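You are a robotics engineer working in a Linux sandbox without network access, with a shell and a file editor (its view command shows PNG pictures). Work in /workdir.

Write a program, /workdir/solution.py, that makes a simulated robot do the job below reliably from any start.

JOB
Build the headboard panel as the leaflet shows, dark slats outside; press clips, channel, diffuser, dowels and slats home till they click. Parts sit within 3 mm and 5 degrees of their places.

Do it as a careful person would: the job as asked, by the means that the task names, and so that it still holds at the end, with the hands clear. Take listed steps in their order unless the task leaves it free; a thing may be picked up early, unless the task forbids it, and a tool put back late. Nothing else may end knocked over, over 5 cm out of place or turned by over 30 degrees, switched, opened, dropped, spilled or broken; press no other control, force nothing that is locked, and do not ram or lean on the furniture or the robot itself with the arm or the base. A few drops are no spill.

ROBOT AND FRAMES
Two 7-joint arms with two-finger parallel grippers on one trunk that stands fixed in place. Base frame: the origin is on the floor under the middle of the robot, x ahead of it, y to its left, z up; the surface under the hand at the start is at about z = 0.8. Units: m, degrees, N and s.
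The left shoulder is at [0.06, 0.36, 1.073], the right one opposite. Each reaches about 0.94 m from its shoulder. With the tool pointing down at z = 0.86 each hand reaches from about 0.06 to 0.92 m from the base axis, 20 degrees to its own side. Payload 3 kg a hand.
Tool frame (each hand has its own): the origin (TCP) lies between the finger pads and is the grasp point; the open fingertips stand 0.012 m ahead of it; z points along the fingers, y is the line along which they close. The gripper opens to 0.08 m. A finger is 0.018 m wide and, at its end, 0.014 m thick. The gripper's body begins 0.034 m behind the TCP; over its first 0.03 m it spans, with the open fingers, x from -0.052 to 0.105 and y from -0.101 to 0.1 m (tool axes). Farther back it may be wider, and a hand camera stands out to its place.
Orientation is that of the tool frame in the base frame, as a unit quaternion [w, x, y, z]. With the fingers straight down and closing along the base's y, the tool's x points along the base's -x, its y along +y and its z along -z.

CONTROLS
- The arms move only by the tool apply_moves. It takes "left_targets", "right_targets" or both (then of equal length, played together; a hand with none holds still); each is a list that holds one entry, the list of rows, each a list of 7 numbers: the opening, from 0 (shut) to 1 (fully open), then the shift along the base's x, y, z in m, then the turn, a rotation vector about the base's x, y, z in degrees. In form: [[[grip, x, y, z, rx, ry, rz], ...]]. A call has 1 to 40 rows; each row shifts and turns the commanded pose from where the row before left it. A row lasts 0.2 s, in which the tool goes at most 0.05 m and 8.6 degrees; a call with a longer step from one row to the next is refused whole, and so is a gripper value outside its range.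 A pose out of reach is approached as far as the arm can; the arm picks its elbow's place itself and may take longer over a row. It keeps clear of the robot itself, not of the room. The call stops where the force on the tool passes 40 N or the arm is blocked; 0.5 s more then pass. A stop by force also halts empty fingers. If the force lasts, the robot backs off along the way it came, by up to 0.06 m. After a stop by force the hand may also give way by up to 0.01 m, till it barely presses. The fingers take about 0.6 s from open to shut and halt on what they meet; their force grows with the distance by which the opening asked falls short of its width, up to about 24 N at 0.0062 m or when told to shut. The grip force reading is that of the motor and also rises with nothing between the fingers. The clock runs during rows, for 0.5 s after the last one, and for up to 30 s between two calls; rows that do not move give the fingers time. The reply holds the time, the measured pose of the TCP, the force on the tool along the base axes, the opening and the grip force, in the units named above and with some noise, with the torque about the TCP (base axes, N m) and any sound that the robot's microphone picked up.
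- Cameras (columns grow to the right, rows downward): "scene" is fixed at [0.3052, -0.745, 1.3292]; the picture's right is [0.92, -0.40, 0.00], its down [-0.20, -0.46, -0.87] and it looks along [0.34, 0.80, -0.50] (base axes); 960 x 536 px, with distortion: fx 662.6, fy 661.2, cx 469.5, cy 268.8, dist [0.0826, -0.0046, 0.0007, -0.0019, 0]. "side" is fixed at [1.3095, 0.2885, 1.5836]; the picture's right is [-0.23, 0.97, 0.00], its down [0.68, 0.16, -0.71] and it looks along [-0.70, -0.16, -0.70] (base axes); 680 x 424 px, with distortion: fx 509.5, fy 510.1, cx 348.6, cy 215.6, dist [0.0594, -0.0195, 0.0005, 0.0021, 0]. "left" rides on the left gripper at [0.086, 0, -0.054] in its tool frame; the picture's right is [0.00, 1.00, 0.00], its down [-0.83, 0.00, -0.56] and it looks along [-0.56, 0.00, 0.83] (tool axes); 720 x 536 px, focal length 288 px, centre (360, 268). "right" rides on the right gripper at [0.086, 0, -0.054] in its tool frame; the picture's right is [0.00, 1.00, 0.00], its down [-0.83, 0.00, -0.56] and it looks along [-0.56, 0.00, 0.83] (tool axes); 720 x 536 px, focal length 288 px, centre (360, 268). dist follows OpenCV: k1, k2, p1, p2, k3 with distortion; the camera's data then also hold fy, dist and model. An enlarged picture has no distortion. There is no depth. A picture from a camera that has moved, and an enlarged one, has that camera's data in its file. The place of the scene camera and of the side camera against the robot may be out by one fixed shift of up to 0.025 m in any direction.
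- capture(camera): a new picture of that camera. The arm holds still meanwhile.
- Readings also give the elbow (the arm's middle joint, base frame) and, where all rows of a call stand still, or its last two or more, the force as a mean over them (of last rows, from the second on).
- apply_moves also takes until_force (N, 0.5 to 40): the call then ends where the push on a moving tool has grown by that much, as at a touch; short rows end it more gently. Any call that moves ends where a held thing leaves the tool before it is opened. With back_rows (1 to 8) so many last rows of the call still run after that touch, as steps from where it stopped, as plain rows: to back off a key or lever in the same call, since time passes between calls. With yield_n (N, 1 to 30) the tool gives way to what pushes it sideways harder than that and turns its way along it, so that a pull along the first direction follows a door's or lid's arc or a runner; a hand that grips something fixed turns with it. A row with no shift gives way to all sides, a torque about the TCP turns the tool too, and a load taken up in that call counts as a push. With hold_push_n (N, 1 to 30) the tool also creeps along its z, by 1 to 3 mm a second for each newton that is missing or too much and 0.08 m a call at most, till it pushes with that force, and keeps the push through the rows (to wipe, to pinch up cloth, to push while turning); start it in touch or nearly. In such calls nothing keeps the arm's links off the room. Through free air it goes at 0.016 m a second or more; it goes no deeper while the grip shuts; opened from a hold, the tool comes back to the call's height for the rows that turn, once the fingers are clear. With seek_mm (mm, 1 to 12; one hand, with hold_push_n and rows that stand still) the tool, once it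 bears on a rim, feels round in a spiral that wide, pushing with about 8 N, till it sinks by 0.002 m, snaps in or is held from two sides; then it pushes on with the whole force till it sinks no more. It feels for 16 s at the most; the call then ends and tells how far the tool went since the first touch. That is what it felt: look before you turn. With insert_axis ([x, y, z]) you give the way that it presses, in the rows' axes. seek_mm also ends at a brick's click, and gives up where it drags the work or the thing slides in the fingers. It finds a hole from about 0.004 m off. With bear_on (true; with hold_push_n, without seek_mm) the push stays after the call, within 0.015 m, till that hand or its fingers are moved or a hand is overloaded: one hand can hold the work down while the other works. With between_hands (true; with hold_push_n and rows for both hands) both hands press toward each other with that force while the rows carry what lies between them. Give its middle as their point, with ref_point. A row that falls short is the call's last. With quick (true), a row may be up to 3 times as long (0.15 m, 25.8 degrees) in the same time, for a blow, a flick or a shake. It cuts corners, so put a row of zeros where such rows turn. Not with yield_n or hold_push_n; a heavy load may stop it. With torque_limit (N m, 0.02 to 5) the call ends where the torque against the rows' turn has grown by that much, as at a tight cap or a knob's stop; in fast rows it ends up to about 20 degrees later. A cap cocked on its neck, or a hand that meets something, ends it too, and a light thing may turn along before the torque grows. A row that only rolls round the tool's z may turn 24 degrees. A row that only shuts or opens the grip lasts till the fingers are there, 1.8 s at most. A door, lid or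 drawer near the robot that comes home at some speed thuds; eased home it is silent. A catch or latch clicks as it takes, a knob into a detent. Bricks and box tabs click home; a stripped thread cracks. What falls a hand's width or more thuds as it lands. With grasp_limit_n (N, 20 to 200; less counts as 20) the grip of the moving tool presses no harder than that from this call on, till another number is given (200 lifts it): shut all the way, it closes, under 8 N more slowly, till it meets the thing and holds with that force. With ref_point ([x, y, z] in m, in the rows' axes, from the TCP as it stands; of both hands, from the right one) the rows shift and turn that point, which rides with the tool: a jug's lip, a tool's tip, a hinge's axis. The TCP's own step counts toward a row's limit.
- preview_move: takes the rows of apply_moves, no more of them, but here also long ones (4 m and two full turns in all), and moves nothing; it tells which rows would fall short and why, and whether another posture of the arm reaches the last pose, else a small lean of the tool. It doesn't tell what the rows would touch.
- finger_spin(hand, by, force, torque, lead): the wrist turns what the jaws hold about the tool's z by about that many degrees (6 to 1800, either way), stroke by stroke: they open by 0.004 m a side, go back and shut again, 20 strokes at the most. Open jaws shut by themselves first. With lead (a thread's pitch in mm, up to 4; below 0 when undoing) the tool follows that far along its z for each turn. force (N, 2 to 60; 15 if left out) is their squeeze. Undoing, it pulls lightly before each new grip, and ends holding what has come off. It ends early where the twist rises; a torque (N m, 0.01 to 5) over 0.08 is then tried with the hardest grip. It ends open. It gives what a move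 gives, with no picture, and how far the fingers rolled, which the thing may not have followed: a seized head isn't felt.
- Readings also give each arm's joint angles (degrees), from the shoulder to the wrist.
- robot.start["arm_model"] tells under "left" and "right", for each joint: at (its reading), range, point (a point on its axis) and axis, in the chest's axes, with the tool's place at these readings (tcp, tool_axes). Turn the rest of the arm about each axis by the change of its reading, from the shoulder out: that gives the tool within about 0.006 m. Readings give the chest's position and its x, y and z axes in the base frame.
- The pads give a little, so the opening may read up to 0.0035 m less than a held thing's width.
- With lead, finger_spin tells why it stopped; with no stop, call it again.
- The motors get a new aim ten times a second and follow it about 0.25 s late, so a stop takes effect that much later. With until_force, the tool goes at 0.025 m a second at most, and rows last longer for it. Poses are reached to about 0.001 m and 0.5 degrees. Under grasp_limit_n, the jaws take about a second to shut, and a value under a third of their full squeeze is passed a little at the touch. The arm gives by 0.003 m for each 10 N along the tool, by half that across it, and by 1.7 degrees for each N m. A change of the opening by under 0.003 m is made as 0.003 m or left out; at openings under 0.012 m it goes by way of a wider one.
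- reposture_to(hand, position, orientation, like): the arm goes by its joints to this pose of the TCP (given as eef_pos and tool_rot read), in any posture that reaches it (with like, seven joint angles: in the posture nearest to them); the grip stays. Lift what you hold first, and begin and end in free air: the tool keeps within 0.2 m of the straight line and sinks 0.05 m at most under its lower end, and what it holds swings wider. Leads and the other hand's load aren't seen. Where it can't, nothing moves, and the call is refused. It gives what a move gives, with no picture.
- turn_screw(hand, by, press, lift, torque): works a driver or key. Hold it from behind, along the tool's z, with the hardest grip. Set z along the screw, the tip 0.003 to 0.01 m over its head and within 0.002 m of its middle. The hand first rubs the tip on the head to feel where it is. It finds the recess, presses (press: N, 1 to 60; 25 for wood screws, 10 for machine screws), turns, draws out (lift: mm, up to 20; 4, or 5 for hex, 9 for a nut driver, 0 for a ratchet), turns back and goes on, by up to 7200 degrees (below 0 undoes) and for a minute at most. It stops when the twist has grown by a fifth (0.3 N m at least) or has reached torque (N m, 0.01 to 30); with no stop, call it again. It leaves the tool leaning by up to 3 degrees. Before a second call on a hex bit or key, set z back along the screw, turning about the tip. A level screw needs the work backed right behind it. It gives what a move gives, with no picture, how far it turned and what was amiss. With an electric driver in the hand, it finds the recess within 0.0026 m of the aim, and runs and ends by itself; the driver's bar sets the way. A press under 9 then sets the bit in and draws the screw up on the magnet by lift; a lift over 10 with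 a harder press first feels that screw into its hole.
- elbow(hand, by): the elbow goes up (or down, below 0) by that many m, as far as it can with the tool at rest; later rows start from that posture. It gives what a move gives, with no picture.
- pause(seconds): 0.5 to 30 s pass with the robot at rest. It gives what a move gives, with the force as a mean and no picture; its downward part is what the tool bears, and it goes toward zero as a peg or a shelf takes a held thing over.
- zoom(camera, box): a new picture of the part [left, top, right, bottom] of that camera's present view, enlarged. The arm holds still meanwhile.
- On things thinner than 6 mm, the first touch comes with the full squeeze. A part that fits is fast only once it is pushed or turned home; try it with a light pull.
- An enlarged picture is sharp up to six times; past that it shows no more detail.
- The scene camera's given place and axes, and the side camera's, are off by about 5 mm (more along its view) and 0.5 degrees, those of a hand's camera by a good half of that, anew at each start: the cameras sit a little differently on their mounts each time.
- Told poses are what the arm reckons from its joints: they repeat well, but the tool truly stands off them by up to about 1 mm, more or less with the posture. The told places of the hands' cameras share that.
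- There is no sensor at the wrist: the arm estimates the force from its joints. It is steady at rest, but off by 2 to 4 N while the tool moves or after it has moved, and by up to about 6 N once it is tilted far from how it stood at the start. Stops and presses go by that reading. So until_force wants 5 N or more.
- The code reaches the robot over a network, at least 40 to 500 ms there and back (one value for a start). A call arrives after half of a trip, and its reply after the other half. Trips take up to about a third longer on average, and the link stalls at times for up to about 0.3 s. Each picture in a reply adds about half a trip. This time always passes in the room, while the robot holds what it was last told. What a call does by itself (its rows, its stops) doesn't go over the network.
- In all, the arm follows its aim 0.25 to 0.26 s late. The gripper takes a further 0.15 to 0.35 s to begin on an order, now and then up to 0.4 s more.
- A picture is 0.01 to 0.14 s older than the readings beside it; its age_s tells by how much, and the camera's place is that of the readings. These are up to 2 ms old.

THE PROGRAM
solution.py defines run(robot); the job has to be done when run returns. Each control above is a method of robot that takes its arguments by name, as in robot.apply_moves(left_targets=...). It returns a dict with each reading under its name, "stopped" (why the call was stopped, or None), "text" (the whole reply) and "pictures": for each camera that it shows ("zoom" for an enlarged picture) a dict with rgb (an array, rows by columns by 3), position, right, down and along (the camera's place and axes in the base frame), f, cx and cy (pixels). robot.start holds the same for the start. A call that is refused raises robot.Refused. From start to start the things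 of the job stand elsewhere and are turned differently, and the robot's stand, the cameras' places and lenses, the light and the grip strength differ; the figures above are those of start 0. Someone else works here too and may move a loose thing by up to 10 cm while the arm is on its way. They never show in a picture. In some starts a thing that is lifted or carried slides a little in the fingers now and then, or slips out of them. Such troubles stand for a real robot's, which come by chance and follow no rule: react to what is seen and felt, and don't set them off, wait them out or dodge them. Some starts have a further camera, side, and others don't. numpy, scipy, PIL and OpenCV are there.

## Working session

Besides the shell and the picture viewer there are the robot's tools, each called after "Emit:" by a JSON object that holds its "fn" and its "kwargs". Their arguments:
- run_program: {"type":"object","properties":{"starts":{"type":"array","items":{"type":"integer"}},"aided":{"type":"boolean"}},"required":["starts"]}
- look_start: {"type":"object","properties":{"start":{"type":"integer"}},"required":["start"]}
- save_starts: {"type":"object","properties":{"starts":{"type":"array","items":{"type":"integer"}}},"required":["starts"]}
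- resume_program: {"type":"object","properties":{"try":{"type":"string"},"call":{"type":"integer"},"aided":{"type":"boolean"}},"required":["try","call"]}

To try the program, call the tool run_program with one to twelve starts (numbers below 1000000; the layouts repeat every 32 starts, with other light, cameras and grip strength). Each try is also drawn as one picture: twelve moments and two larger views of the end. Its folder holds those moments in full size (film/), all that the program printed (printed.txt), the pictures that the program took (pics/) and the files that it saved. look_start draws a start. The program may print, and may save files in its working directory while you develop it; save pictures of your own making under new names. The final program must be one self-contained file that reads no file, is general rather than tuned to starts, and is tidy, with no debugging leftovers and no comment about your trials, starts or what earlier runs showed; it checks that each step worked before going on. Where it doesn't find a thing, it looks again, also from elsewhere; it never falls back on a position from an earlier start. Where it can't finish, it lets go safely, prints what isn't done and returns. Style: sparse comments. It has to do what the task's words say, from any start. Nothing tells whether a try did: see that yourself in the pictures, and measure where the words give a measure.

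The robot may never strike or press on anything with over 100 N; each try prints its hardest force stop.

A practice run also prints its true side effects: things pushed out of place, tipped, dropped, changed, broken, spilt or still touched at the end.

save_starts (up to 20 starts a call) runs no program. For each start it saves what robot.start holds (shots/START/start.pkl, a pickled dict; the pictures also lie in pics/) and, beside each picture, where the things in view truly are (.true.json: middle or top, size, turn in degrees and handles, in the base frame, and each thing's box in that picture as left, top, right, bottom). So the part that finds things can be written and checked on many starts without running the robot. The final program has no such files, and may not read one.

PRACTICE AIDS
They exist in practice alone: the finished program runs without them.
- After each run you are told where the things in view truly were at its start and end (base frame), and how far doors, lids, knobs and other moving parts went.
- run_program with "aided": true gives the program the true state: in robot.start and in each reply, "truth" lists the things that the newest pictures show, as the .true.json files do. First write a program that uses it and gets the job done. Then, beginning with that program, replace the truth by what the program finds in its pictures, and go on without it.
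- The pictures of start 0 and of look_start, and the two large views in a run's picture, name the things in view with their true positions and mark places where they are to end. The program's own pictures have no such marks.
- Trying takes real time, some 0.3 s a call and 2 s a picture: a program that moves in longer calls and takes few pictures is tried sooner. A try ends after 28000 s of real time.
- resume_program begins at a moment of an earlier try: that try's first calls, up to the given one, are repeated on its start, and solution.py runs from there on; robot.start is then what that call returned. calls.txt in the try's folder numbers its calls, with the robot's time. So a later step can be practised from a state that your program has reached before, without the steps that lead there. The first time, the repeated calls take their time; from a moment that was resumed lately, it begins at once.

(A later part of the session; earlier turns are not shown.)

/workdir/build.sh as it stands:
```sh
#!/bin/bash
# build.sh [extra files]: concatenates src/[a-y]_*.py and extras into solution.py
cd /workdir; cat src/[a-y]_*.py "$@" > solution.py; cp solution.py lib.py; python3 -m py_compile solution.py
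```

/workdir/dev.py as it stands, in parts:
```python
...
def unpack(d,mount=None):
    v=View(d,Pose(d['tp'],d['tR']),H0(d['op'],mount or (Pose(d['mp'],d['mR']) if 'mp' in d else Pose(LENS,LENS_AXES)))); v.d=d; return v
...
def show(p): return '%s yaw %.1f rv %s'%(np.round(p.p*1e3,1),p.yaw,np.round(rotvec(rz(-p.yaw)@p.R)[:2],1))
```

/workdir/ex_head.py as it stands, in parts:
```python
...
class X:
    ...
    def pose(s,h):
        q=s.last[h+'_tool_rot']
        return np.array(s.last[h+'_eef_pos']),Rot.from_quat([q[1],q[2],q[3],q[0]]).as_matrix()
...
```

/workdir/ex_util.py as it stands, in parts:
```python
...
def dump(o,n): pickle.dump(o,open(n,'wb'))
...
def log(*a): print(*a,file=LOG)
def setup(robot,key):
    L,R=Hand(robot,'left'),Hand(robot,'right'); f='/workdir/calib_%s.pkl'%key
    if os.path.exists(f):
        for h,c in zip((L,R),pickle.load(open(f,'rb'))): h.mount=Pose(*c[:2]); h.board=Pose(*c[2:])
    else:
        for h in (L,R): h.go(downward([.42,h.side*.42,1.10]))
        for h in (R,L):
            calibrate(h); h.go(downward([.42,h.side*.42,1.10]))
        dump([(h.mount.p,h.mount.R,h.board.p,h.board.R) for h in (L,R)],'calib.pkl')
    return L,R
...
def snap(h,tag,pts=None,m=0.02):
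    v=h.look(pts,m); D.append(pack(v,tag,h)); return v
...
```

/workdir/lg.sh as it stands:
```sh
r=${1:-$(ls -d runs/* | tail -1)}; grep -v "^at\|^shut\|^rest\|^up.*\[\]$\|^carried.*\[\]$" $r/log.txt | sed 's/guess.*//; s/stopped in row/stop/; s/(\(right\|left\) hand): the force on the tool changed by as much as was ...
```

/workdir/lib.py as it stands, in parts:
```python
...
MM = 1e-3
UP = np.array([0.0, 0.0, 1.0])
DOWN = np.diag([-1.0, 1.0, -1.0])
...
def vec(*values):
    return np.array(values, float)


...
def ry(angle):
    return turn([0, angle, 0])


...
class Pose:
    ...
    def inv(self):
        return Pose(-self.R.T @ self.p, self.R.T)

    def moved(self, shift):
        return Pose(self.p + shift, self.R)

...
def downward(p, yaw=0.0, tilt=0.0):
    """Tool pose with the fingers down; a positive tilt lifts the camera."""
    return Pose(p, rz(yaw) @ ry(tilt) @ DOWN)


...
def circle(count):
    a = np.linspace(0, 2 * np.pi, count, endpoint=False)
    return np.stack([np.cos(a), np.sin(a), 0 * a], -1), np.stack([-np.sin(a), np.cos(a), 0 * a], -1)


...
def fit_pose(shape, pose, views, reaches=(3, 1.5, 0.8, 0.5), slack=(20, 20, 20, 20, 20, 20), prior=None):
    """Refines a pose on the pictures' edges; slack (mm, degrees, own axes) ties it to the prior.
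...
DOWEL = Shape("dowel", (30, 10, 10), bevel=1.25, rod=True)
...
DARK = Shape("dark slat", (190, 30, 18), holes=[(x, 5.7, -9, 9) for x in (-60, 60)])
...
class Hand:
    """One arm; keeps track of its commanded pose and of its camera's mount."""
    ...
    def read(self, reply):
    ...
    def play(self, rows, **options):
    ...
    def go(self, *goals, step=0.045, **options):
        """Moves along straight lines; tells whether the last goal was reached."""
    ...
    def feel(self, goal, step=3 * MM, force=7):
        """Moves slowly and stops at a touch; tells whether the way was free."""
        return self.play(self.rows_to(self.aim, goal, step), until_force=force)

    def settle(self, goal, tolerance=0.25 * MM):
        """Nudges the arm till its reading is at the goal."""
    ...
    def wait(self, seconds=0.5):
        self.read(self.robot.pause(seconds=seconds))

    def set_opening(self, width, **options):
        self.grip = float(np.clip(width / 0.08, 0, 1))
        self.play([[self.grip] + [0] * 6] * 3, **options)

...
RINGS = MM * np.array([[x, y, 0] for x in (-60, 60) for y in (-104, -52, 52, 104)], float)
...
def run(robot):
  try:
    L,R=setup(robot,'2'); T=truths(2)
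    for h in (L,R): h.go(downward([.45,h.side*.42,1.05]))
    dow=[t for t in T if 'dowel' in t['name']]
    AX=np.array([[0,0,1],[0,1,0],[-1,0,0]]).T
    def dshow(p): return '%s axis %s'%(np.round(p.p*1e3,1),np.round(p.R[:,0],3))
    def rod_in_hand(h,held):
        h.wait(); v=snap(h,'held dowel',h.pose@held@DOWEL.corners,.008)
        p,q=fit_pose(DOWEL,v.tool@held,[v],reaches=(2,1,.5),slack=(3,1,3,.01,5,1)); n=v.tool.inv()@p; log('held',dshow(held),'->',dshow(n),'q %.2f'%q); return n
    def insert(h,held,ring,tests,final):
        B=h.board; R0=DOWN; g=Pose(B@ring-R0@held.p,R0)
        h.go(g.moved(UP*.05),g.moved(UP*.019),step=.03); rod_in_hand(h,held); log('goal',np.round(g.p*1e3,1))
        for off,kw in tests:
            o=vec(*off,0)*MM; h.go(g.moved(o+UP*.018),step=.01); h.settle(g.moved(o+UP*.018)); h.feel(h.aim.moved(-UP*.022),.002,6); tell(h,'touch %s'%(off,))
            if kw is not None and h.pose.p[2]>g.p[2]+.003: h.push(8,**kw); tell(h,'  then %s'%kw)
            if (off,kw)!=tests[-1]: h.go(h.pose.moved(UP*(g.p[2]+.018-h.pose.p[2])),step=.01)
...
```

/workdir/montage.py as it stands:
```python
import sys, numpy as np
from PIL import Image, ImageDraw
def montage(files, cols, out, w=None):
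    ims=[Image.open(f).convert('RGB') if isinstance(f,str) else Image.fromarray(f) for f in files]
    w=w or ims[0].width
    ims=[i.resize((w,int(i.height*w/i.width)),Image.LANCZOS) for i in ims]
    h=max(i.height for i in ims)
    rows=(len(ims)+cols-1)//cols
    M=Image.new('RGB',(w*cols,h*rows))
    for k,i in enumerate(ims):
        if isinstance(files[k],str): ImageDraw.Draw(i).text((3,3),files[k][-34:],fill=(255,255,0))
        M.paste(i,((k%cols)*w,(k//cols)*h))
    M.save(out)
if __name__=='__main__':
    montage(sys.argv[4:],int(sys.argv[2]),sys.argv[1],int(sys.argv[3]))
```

```bash
cd /workdir; ./lg.sh | cut -c1-260
```

```text
found dowel [478.5 291.9 813.7] yaw -44.3 rv [ 0.  -0.4] q 0.94 
Shut [470.2 300.3 822.5] aimz 822.9 F [ 0.4 -1.6  1.3] w 8.5 
clock: 25.1
le [25.7, 15.7, -1.5, 122.1, 68.4, 44.2, -118.5]
presented [579.5  14.4 909.6] aimz 909.9 F [-0.8 -2.8  2.3] w 8.5 
[26.6, 22.1, 1.0, 118.9, 73.2, 40.7, -122.0]
held [-11.8  -0.    8.8] axis [1. 0. 0.] -> [-11.3  -0.    8.3] axis [1. 0. 0.] q 0.84
clock: 40.5
le [22.5, 11.6, -1.1, 123.4, 64.3, 47.3, -115.6]
near [580.7 -25.6 938.7] aimz 938.4 F [ 1.7 -1.2 -2.1] w 23.7 
offer [580.3   0.3 912. ] axis [ 0.    0.7  -0.71] [580.   -0.6 912.3] axis [ 0.01  0.7  -0.71] 0.88
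Shut [580.6 -11.  922.4] aimz 922.7 F [-0.6 -0.9 -1.1] w 9.0 
giver [579.5  14.4 909.6] aimz 909.9 F [-0.8 -2.9  2.3] w 8.5 
[25.0, 21.0, 2.8, 118.7, 70.5, 40.8, -118.9]
[10.4, -26.6, -18.1, 147.7, -9.5, 57.9, -1.1]
[39.6, 20.2, -6.2, 107.9, 2.8, 52.0, 32.2]
taken [581.  -10.6 963. ] aimz 962.7 F [-0.3 -0.5 -0.7] w 9.0 
held [-0.6  0.  15.4] axis [0. 0. 1.] -> [ 0.1 -0.  14.5] axis [-0.  0.  1.] q 0.97
goal [479.5 104.6 842.7]
touch (0, 0) [479.4 105.1 855.9] aimz 855.9 F [ 0.6  1.4 -1. ] w 9.0 stop 5 UF 
touch (1, 0) [480.7 104.4 856.3] aimz 856.3 F [0.6 0.5 0.5] w 9.0 stop 5 UF 
touch (0, 1.5) [479.7 105.7 856.3] aimz 856.3 F [0.2 0.3 0.8] w 9.0 stop 5 UF 
touch (-2, 0) [477.  105.  856.8] aimz 856.8 F [-0.5  0.5  2.1] w 9.0 stop 4 UF 
  then {} [477.2 105.2 856.8] aimz 856.8 F [-2.  -1.3  8.1] w 9.0 
touch (0, 0) [479.6 104.6 851.1] aimz 851.1 F [ 0.8  1.8 -2.4] w 9.0 stop 8 UF 
push 8 [480.  104.7 849.9] aimz 849.9 F [-1.3 -0.2  8.7] w 9.0 
push 12 [480.  104.7 849.4] aimz 849.4 F [-0.4 -1.9 11.7] w 9.0 
push 16 [480.9 104.8 845.6] aimz 845.6 F [-1.2 -2.6 13. ] w 9.0  ['heard: snap']
after [-60.  104.1  -0.6] axis [-0.01 -0.01 -1.  ] q 0.52
found dowel [516.3 335.7 814.4] yaw -1.4 rv [-0.   0.2] q 0.95 
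Shut [504.4 335.9 822.9] aimz 823.4 F [ 1.3 -0.7  1.6] w 8.5 
clock: 154.7
l [24.9, 15.8, -0.7, 122.0, 68.2, 44.1, -118.3]
presented [579.2  14.5 909.7] aimz 909.6 F [-1.7 -3.  -0.5] w 8.5 
[26.0, 22.0, 1.7, 119.0, 72.4, 40.4, -121.3]
held [-12.    0.    8.4] axis [1. 0. 0.] -> [-11.4  -0.    8.1] axis [ 1.  0. -0.] q 0.83
clock: 169.5
l [20.9, 11.6, 0.6, 123.3, 63.6, 47.1, -115.1]
near [580.3 -25.5 938.6] aimz 938.8 F [ 1.3 -0.8 -0.6] w 23.9 
offer [580.    0.5 912.4] axis [-0.    0.71 -0.71] [579.9  -0.3 912.2] axis [ 0.    0.71 -0.71] 0.90
Shut [579.8 -10.5 923.2] aimz 923.2 F [ 1.6 -0.3 -0.9] w 8.5 
giver [579.2  14.5 909.7] aimz 909.6 F [-1.8 -2.9 -0.7] w 8.5 
[26.8, 20.8, 1.0, 118.8, 71.6, 41.1, -119.4]
[10.1, -26.7, -17.9, 147.7, -9.3, 58.3, -1.3]
[38.3, 20.0, -4.8, 108.0, 2.5, 52.0, 32.0]
taken [580.2 -10.4 963.5] aimz 963.2 F [ 1.6 -0.5 -1.5] w 9.0 
held [-0.1 -0.  15.5] axis [0. 0. 1.] -> [ 0.6 -0.  15. ] axis [0.01 0.   1.  ] q 0.92
goal [600.1 104.6 842.8]
touch (-1.5, 1.5) [598.9 106.1 857. ] aimz 857.0 F [-0.3 -0.2 -0.3] w 9.0 stop 6 UF 
  then {'yield_n': 3} [599.6 105.5 856.3] aimz 856.3 F [ 0.4 -1.5  7.6] w 9.0 
touch (2.5, 0) [602.9 105.1 857.4] aimz 857.4 F [-0.8 -0.7 -0.1] w 9.0 stop 5 UF 
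  then {'seek_mm': 4} [598.5 104.7 849.9] aimz 849.9 F [0.4 0.  0.6] w 9.0 stop 8 (right hand): it sank and bears again, or is held from two sides; the com ['the right tool went since the first touch:
touch (0, 0) [600.1 104.8 857.4] aimz 857.4 F [-0.5 -0.6 -1.1] w 9.0 stop 6 UF 
after [ 60.  104.    0.8] axis [-0.01  0.   -1.  ] q 0.46
top [601.4 104.8 864.2] aimz 864.2 F [-0.5 -0.1  0.5] w 0.0 stop 4 UF 
top push 8 [602.  105.4 864.1] aimz 864.1 F [-2.3 -1.5  8. ] w 0.0 
top push 12 [602.7 106.2 863.8] aimz 863.8 F [-3.3 -1.8 12.8] w 0.0 
top push 16 [602.9 106.2 863.5] aimz 863.5 F [-1.8 -1.5 15.1] w 0.0 
top push 20 [603.  106.4 863.3] aimz 863.3 F [-2.7 -2.2 18.8] w 0.0 
top push 25 [603.4 106.9 863.3] aimz 863.3 F [-4.6 -3.8 24.1] w 0.0 
top push 30 [603.9 107.6 863. ] aimz 863.0 F [-4.8 -3.7 30.2] w 0.0 
found dowel [377.2 363.8 805.2] yaw -77.3 rv [-0.  -0.1] q 0.92 
BLOCKED [374.4 375.1 821.2] aimz 821.2 F [ 1.7 -1.4  1.4] w 17.7 stop 9 UF c
found dark slat [574.6 190.  817.3] yaw -0.0 rv [0.2 0. ] q 0.80 
held [ -0.1   0.  -10.3] yaw -0.2 rv [ 0.1 -0.1] -> [ 0.2 -0.1 -9.9] yaw -0.2 rv [0.2 0.5] q 0.74
goal [539.2 104.2 846.1]
over [540.3 103.5 870.7] aimz 870.7 F [ 0.8 -2.2  1.5] w 29.4 
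touch [540.4 103.5 870.7] aimz 870.7 F [ 1.5 -1.5 -0.1] w 29.4 stop 3 UF c
push 8 [540.5 103.4 870.5] aimz 870.5 F [ 2.  -1.8  4.6] w 29.4 
push 12 [540.6 103.3 870.4] aimz 870.4 F [ 0.3 -0.9 10. ] w 29.4 
push 16 [541.7 102.8 870.3] aimz 870.3 F [ 1.4 -1.7 13.7] w 29.4 
push 20 [542.5 103.3 863.9] aimz 863.9 F [ 4.  -0.5 11.5] w 29.7 
push 25 [542.5 102.4 863. ] aimz 863.0 F [ 1.3  2.6 23.8] w 29.7 
push 30 [542.8 102.2 857.4] aimz 857.4 F [ 0.2  1.2 28.2] w 29.7 
open [542.7 102.4 857.3] aimz 857.4 F [-0.5 -0.2 -0.1] w 37.7 
after [ -1.2 104.5  11.5] yaw -0.1 rv [2.7 0.9] q 0.33
```

```bash
cd /workdir; r=runs/012_start2; grep "first touch" $r/log.txt | cut -c150-500; python3 -c "
from dev import *
D=pickle.load(open('$r/D.pkl','rb')); print([d['tag'] for d in D])
montage([D[i]['rgb'] for i in (2,3,4,5,10,11,14,15,16,17,18)],4,'m.png',390)"
```

```text
o sides; the com ['the right tool went since the first touch: [-0.0047, -0.0001, -0.0072]']
['dowel', 'dowel', 'held dowel', 'offer', 'held dowel', 'after', 'dowel', 'dowel', 'held dowel', 'offer', 'held dowel', 'after', 'dowel', 'dowel', 'dark slat', 'dark slat', 'held dark slat', 'placed', 'after']
```

View /workdir/m.png

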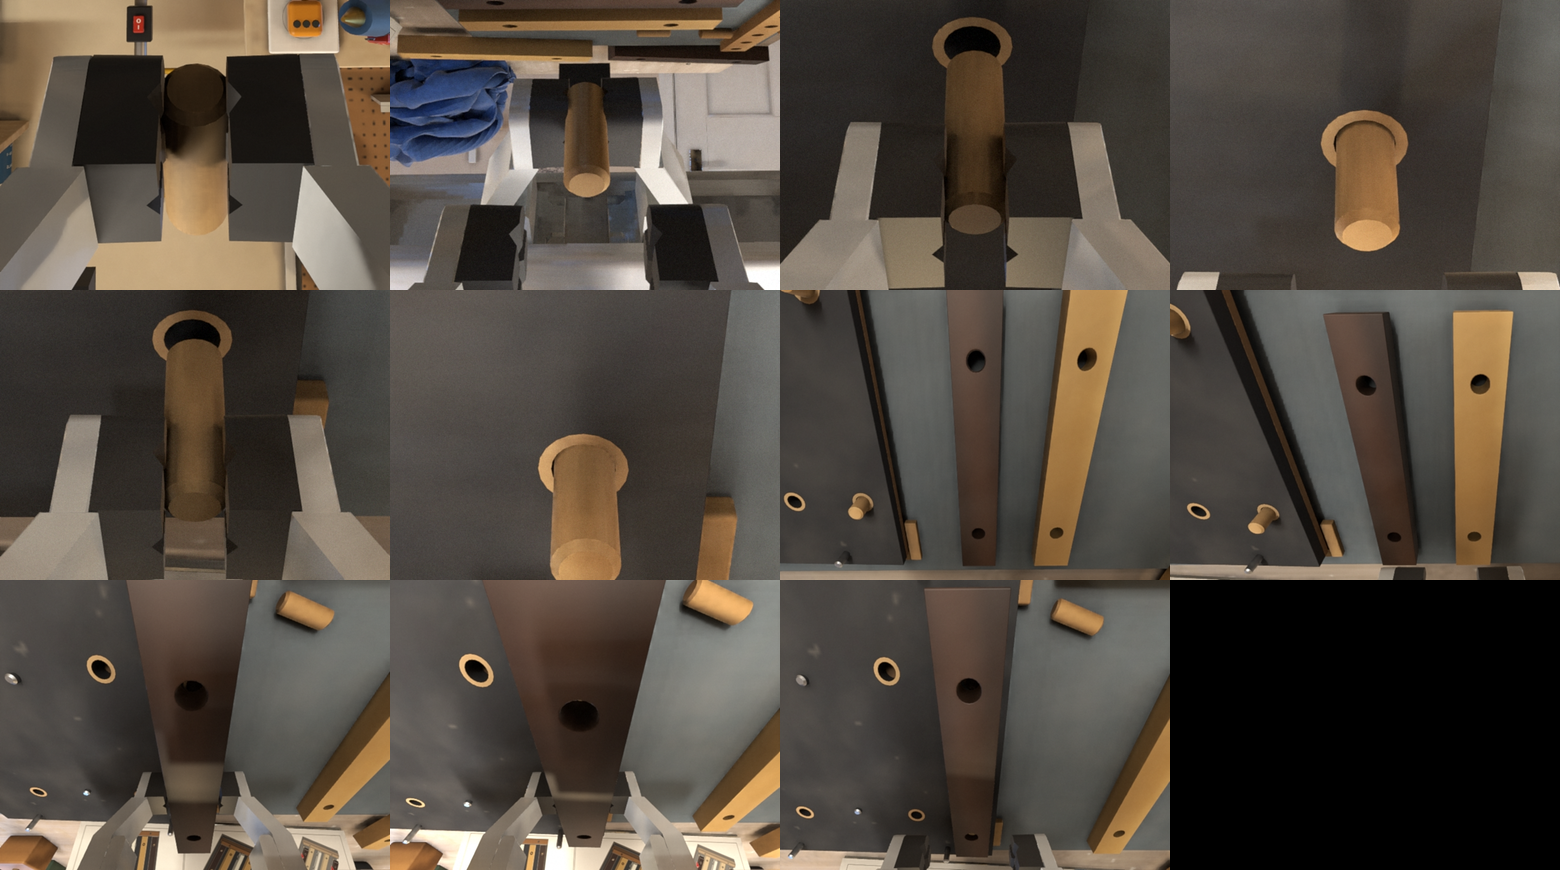

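```bash
cd /workdir; python3 - <<'E'
from dev import *
D=pickle.load(open('runs/012_start2/D.pkl','rb')); V=[unpack(d) for d in D]
C=pickle.load(open('calib_2.pkl','rb')); BL,BR=Pose(*C[0][2:]),Pose(*C[1][2:])
for vs,B,ring in (([V[5]],BR,3),([V[11]],BR,7),(V[14:16],BL,7)):
    r=[fit_pose(DOWEL,B@Pose(RINGS[ring]+UP*z*MM,ry(90)),vs,reaches=(2,1,.5),slack=(3,.3,.3,.01,2,2)) for z in range(0,16,2)]
    p,q=max(r,key=lambda r:r[1]); p=B.inv()@p; print(np.round(p.p*1e3,1),p.R[:,0],q)
r=[fit_pose(DARK,BL@Pose([0,.104,z*MM]),[V[18]],reaches=(2,1,.5)) for z in range(8,36,3)]
p,q=max(r,key=lambda r:r[1]); print(show(BL.inv()@p),q)
E
cat runs/012_start2/calls.txt | sed -n '40,75p' | cut -c1-150
```

```text
[-59.9 104.2   4.9] [-0.02 -0.01 -1.  ] 0.8062331026342963
[ 60.  104.   12.5] [-0.02  0.   -1.  ] 0.5947498010773635
[ 60.  104.   -1.5] [ 0.02 -0.01 -1.  ] 0.3655527720938829
[ -5.7 103.8  36.6] yaw 0.5 rv [2.6 5.5] 0.6573255425601863
40 53.3 s apply_moves
41 54.3 s apply_moves
42 58.4 s reposture_to
43 61.4 s apply_moves
44 62.2 s apply_moves
45 66.5 s reposture_to
46 68.7 s apply_moves
47 69.8 s pause
48 69.9 s zoom
49 70.9 s apply_moves
50 71.8 s apply_moves
51 72.7 s apply_moves
52 73.5 s apply_moves
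53 74.3 s apply_moves
54 75.1 s apply_moves
55 76.0 s apply_moves
56 77.6 s apply_moves
57 78.5 s apply_moves
58 79.3 s apply_moves
59 80.1 s apply_moves
60 80.9 s apply_moves
61 81.8 s apply_moves
62 82.6 s apply_moves
63 83.4 s apply_moves
64 85.1 s apply_moves
65 85.9 s apply_moves
66 86.7 s apply_moves
67 87.5 s apply_moves
68 88.3 s apply_moves
69 89.2 s apply_moves
70 90.0 s apply_moves
71 90.9 s apply_moves
72 91.8 s apply_moves
73 93.4 s apply_moves
74 94.2 s apply_moves
75 95.1 s apply_moves
```

View /workdir/runs/012_start2/film.png

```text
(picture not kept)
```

```bash
cd /workdir
python3 - <<'E'
s=open('/workdir/ex_util.py').read()
s=s.replace("def setup(robot,key):\n","def setup(robot,key):\n    if 'arm_model' not in robot.start: robot.start['arm_model']=pickle.load(open('/workdir/shots/2/start.pkl','rb'))['arm_model']\n")
s+='''
AX=np.array([[0,0,1],[0,1,0],[-1,0,0]]).T
def dshow(p): return '%s axis %s'%(np.round(p.p*1e3,1),np.round(p.R[:,0],3))
'''
open('/workdir/ex_util.py','w').write(s)
E
cat > ex5.py <<'E'
def run(robot):
  try:
    L,R=setup(robot,'2'); h=R; h.grip=0; B=h.board; held=Pose([0,0,.015],AX); ring=B@RINGS[3]
    def twist(f): h.play([[0,0,0,0,0,0,a] for a in (8,8,-8,-8,-8,-8,8,8,0)],hold_push_n=f); h.aim=Pose(h.pose.p,h.aim.R)
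    def dither(f,r=.7e-3):
        pts=np.r_[[[0,0,0]],circle(8)[0]*r,circle(8)[0][:1]*r,[[0,0,0]]]
        h.play([[0,*d,0,0,0] for d in np.diff(pts,axis=0)],hold_push_n=f); h.aim=Pose(h.pose.p,h.aim.R)
    for mode,off in [('tw',o) for o in ((0,0),(.7,0),(-.7,0),(0,.7),(0,-.7),(1.2,0),(0,-1.2))]+[('di',o) for o in ((-.8,0),(0,.8),(.8,.8))]+[('op',o) for o in ((0,.8),(.8,0))]:
        h.wait(); v=snap(h,'held dowel',h.pose@held@DOWEL.corners,.012)
        p,q=fit_pose(DOWEL,v.tool@held,[v],reaches=(2,1,.5),slack=(3,1,3,.01,5,1)); held=v.tool.inv()@p; log('held',dshow(held),'q %.2f'%q)
        tip=held@vec(.015,0,0); g=Pose(ring-DOWN@tip+vec(*off,0)*MM,DOWN)
        def rel(t): log('  ',t,'tip',np.round((h.pose@tip-ring)*1e3,1),'F',np.round(h.force,1),(h.stopped or '')[:30],'SNAP' if h.snaps else '')
        h.go(g.moved(UP*.002),step=.01); h.settle(g.moved(UP*.002)); rel('%s %s'%(mode,off))
        ok=h.feel(h.aim.moved(-UP*.008),.002,6); rel('touch')
        if (h.pose@tip-ring)[2]>-.005:
            if mode=='tw': twist(7)
            if mode=='di': dither(6)
            if mode=='op': h.set_opening(.0135); h.wait(); v=snap(h,'loose',h.pose@held@DOWEL.corners,.012); h.set_opening(0)
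            rel('then')
        if h.snaps: break
        h.go(Pose(h.pose.p*[1,1,0]+UP*(g.p[2]+.012),DOWN),step=.005)
    h.wait(); v=snap(h,'held dowel',h.pose@held@DOWEL.corners,.012)
  finally: dump(D,'D.pkl')
E
./build.sh ex_util.py ex5.py
```

```text
(no output)
```

Emit:
{"fn": "resume_program", "kwargs": {"try": "runs/012_start2", "call": 47, "aided": true}}

```text
start 2: the program ran to its end; ended at 219 s after 141 calls; force stops 0; side effects: none; picture: runs/013_start2/film.png
truly, at the start (base frame, m): oak edge rail middle [0.54, -0.345, 0.82], turned 0.0 degrees; oak edge rail middle [0.488, -0.398, 0.82], turned 8.0 degrees; yellow diode bar middle [0.575, -0.237, 0.813], turned -90.0 degrees; steel channel clip middle [0.382, -0.331, 0.814], turned 133.0 degrees; steel channel clip middle [0.425, -0.26, 0.817], turned -90.0 degrees; aluminium light channel middle [0.575, -0.185, 0.816], turned -90.0 degrees; opal diffuser middle [0.575, -0.289, 0.815], turned -90.0 degrees; slat dowel middle [0.479, 0.292, 0.814], turned 46.0 degrees; slat dowel middle [0.517, 0.336, 0.814], turned -91.0 degrees; slat dowel middle [0.459, 0.345, 0.814], turned -94.0 degrees; slat dowel middle [0.393, 0.327, 0.814], turned -85.0 degrees; slat dowel middle [0.378, 0.364, 0.805], turned -168.0 degrees; slat dowel middle [0.425, 0.229, 0.824], turned -90.0 degrees; slat dowel middle [0.455, 0.165, 0.814], turned -17.0 degrees; slat dowel middle [0.368, 0.116, 0.805], turned 1.0 degrees; pale oak slat middle [0.667, 0.396, 0.818], turned 81.0 degrees
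truly, at the end (base frame, m): oak edge rail middle [0.54, -0.345, 0.82], turned 0.0 degrees; oak edge rail middle [0.488, -0.398, 0.82], turned 8.0 degrees; yellow diode bar middle [0.575, -0.237, 0.813], turned -90.0 degrees; steel channel clip middle [0.382, -0.331, 0.814], turned 134.0 degrees; steel channel clip middle [0.425, -0.26, 0.817], turned -90.0 degrees; aluminium light channel middle [0.575, -0.185, 0.816], turned -90.0 degrees; opal diffuser middle [0.575, -0.289, 0.815], turned -90.0 degrees; slat dowel middle [0.488, 0.105, 0.839], turned -89.0 degrees; slat dowel middle [0.517, 0.336, 0.814], turned -91.0 degrees; slat dowel middle [0.459, 0.345, 0.814], turned -94.0 degrees; slat dowel middle [0.393, 0.327, 0.814], turned -85.0 degrees; slat dowel middle [0.378, 0.364, 0.805], turned -168.0 degrees; slat dowel middle [0.425, 0.229, 0.824], turned -90.0 degrees; slat dowel middle [0.455, 0.165, 0.814], turned -17.0 degrees; slat dowel middle [0.368, 0.116, 0.805], turned 1.0 degrees; pale oak slat middle [0.667, 0.396, 0.818], turned 81.0 degrees
```

```bash
cd /workdir; ./lg.sh
```

```text
held [ 0.2  0.  14.5] axis [-0.  0.  1.] q 0.96
   tw (0, 0) tip [ 0.6 -0.3  1.3] F [-0.8  0.3  0. ]  
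   touch tip [ 0.6 -0.5  0. ] F [-0.2  0.1  0.7] stop 4 (right hand): 
   then tip [ 0.4  0.  -5.6] F [ 0.  -1.7  4.8]  
held [ 0.6 -0.  14.2] axis [ 0.04 -0.    1.  ] q 0.97
   tw (0.7, 0) tip [0.8 0.1 2.2] F [-0.4 -1.9 -1. ]  
   touch tip [ 0.6 -0.1  0.6] F [ 0.1 -1.6 -0.5] stop 4 (right hand): 
   then tip [1.2 0.3 0.5] F [-0.1 -0.4  7. ]  
held [ 0.6 -0.  14.1] axis [ 0.04 -0.    1.  ] q 0.97
   tw (-0.7, 0) tip [-0.5 -0.4  2.7] F [-0.5  0.6  0.2]  
   touch tip [-0.9 -0.3 -0.9] F [ 0.5 -0.1  0.4] stop 4 (right hand): 
   then tip [-0.4 -0.2 -6.7] F [-1.9 -2.6  5. ]  
held [-1.9 -0.1 15.3] axis [ 0.01 -0.01  1.  ] q 0.80
   tw (0, 0.7) tip [-0.2  0.3  2. ] F [ 2.1 -0.4 -6.5]  
   touch tip [0.1 0.5 0.3] F [ 0.7  1.4 -2. ] stop 5 (right hand): 
   then tip [ 0.1  0.7 -2.2] F [-2.2 -1.3  4.7]  
held [-4.9 -0.3 16.9] axis [-0.01 -0.01  1.  ] q 0.76
   tw (0, -0.7) tip [ 0.1 -0.8  2.4] F [ 0.2  4.  -3.5]  
   touch tip [-0.2 -0.3 -2.9] F [-0.1  0.8 -1. ] stop 5 (right hand): 
   then tip [-0.4 -0.5 -3.2] F [1.3 3.7 1.2]  
held [-6.  -0.3 17.5] axis [-0.05 -0.01  1.  ] q 0.79
   tw (1.2, 0) tip [ 0.6 -0.5  2.5] F [ 3.2 -2.2 -7. ]  
   touch tip [ 0.8  0.4 -2.6] F [ 1.2  0.1 -4.1] stop 5 (right hand): 
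   then tip [ 0.9  0.5 -3.6] F [1.8 0.7 1.6]  
held [-6.4 -0.2 17.7] axis [-0.06 -0.01  1.  ] q 0.79
   tw (0, -1.2) tip [ 0.4 -0.8  2.6] F [ 2.6  7.7 -3.1]  
   touch tip [ 0.  -0.5 -2.9] F [0.  6.9 0.9]  
   then tip [ 0.7 -0.7 -3. ] F [-0.1  5.4  2.1]  
held [-6.  -0.1 17.8] axis [-0.03 -0.    1.  ] q 0.78
   di (-0.8, 0) tip [-1.1 -0.5  1.8] F [-0.9  2.2 -3.5]  
   touch tip [-0.5  0.  -2.5] F [ 0.8  2.2 -1.2] stop 5 (right hand): 
   then tip [-0.4  0.1 -2.7] F [1.4 4.2 2.6]  
held [-3.9 -0.1 16.7] axis [-0.02 -0.    1.  ] q 0.81
   di (0, 0.8) tip [0.2 0.6 2.3] F [ 0.1  1.3 -4.2]  
   touch tip [-0.1  1.1 -0.3] F [ 0.2  0.  -2.3] stop 5 (right hand): 
   then tip [ 0.3  1.4 -0.5] F [ 0.6 -0.5  2. ]  
held [ 0.6 -0.  14.5] axis [ 0.02 -0.    1.  ] q 0.96
   di (0.8, 0.8) tip [1.4 1.4 7.3] F [ 0.9 -0.1  0.3] stop 2 (right hand): 
   touch tip [0.8 1.6 7. ] F [ 0.4  0.4 -0.4] stop 4 (right hand): 
   then tip [0.9 1.9 6. ] F [ 1.  -0.2 -0.2]  
held [ 2.8 -0.1 12.9] axis [ 0.2  -0.01  0.98] q 0.98
   op (0, 0.8) tip [1.4 1.2 7.4] F [ 0.2  0.6 -1.2] stop 2 (right hand): 
   touch tip [0.8 1.8 7.4] F [ 0.9  0.4 -1.5] stop 4 (right hand): 
   then tip [0.8 1.8 7.4] F [ 1.2  0.8 -1.4]  
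held [ 2.5 -1.2 13.9] axis [ 0.21 -0.01  0.98] q 0.64
   op (0.8, 0) tip [0.9 0.1 2.1] F [ 0.5 -0.5 -0.5]  
   touch tip [ 0.7  0.3 -0. ] F [ 0.2 -1.3  0.6] stop 5 (right hand): 
   then tip [1.  0.2 0.1] F [ 0.4 -1.3  0.2]  
```

```bash
cd /workdir; python3 -c "
from dev import *
D=pickle.load(open('runs/013_start2/D.pkl','rb')); print([np.round(d['tp'][2]*1e3,1) for d in D])
montage([D[i]['rgb'] for i in (0,2,3,4,6,8,9,10)],4,'m.png',390)"
```

```text
[np.float64(861.4), np.float64(870.0), np.float64(868.5), np.float64(869.1), np.float64(870.6), np.float64(871.2), np.float64(871.4), np.float64(870.9), np.float64(870.3), np.float64(869.7), np.float64(868.2), np.float64(862.3), np.float64(866.1), np.float64(855.9), np.float64(867.4)]
```

View /workdir/m.png

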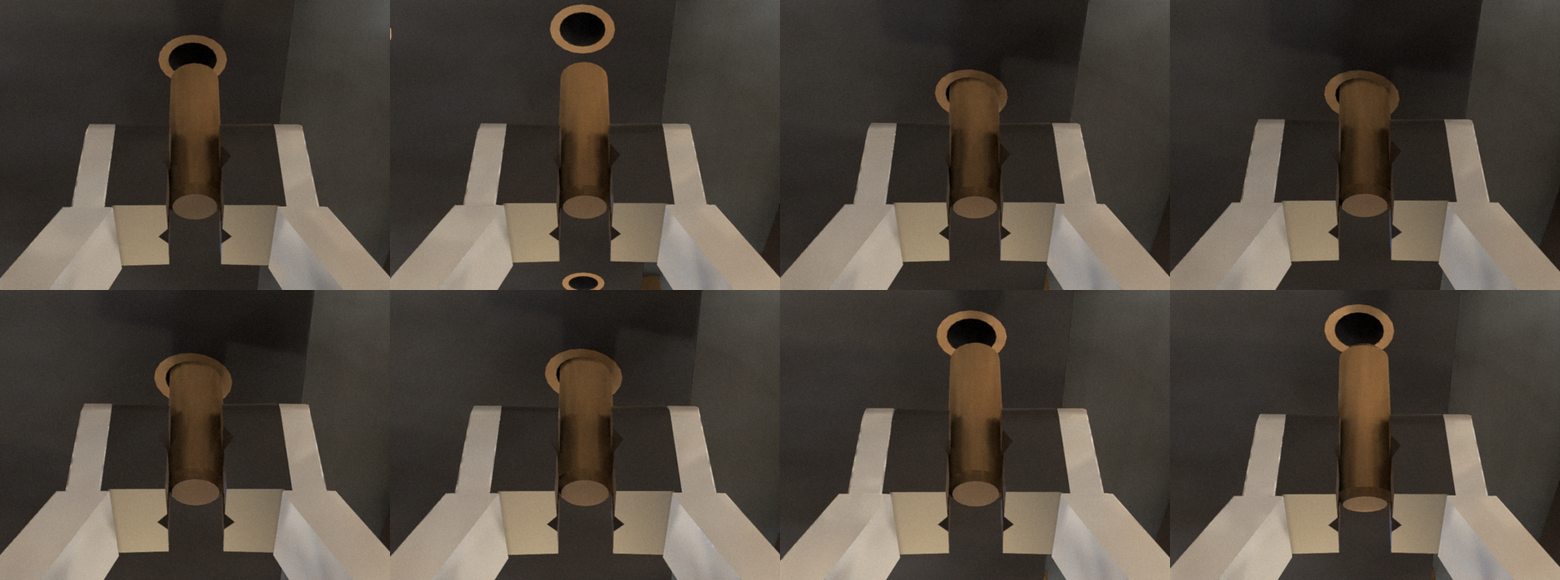

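```bash
cd /workdir
cat > ex6.py <<'E'
def run(robot):
    L,R=setup(robot,'none')
    for h in (R,L):
        s=h.side
        for x,y in ((-.03,0),(-.085,.22),(.06,.22),(.06,.42),(-.085,.42)):
            h.go(downward(h.board@vec(x,s*y,.2))); h.wait(); snap(h,'survey')
        h.go(downward([.45,h.board.p[1]+s*.42,1.05]))
    dump(D,'D.pkl'); print('f',robot.start['pictures']['left']['f'],robot.start['pictures']['right']['f'],show(L.board),show(R.board))
E
./build.sh ex_util.py ex6.py
```

```text
(no output)
```

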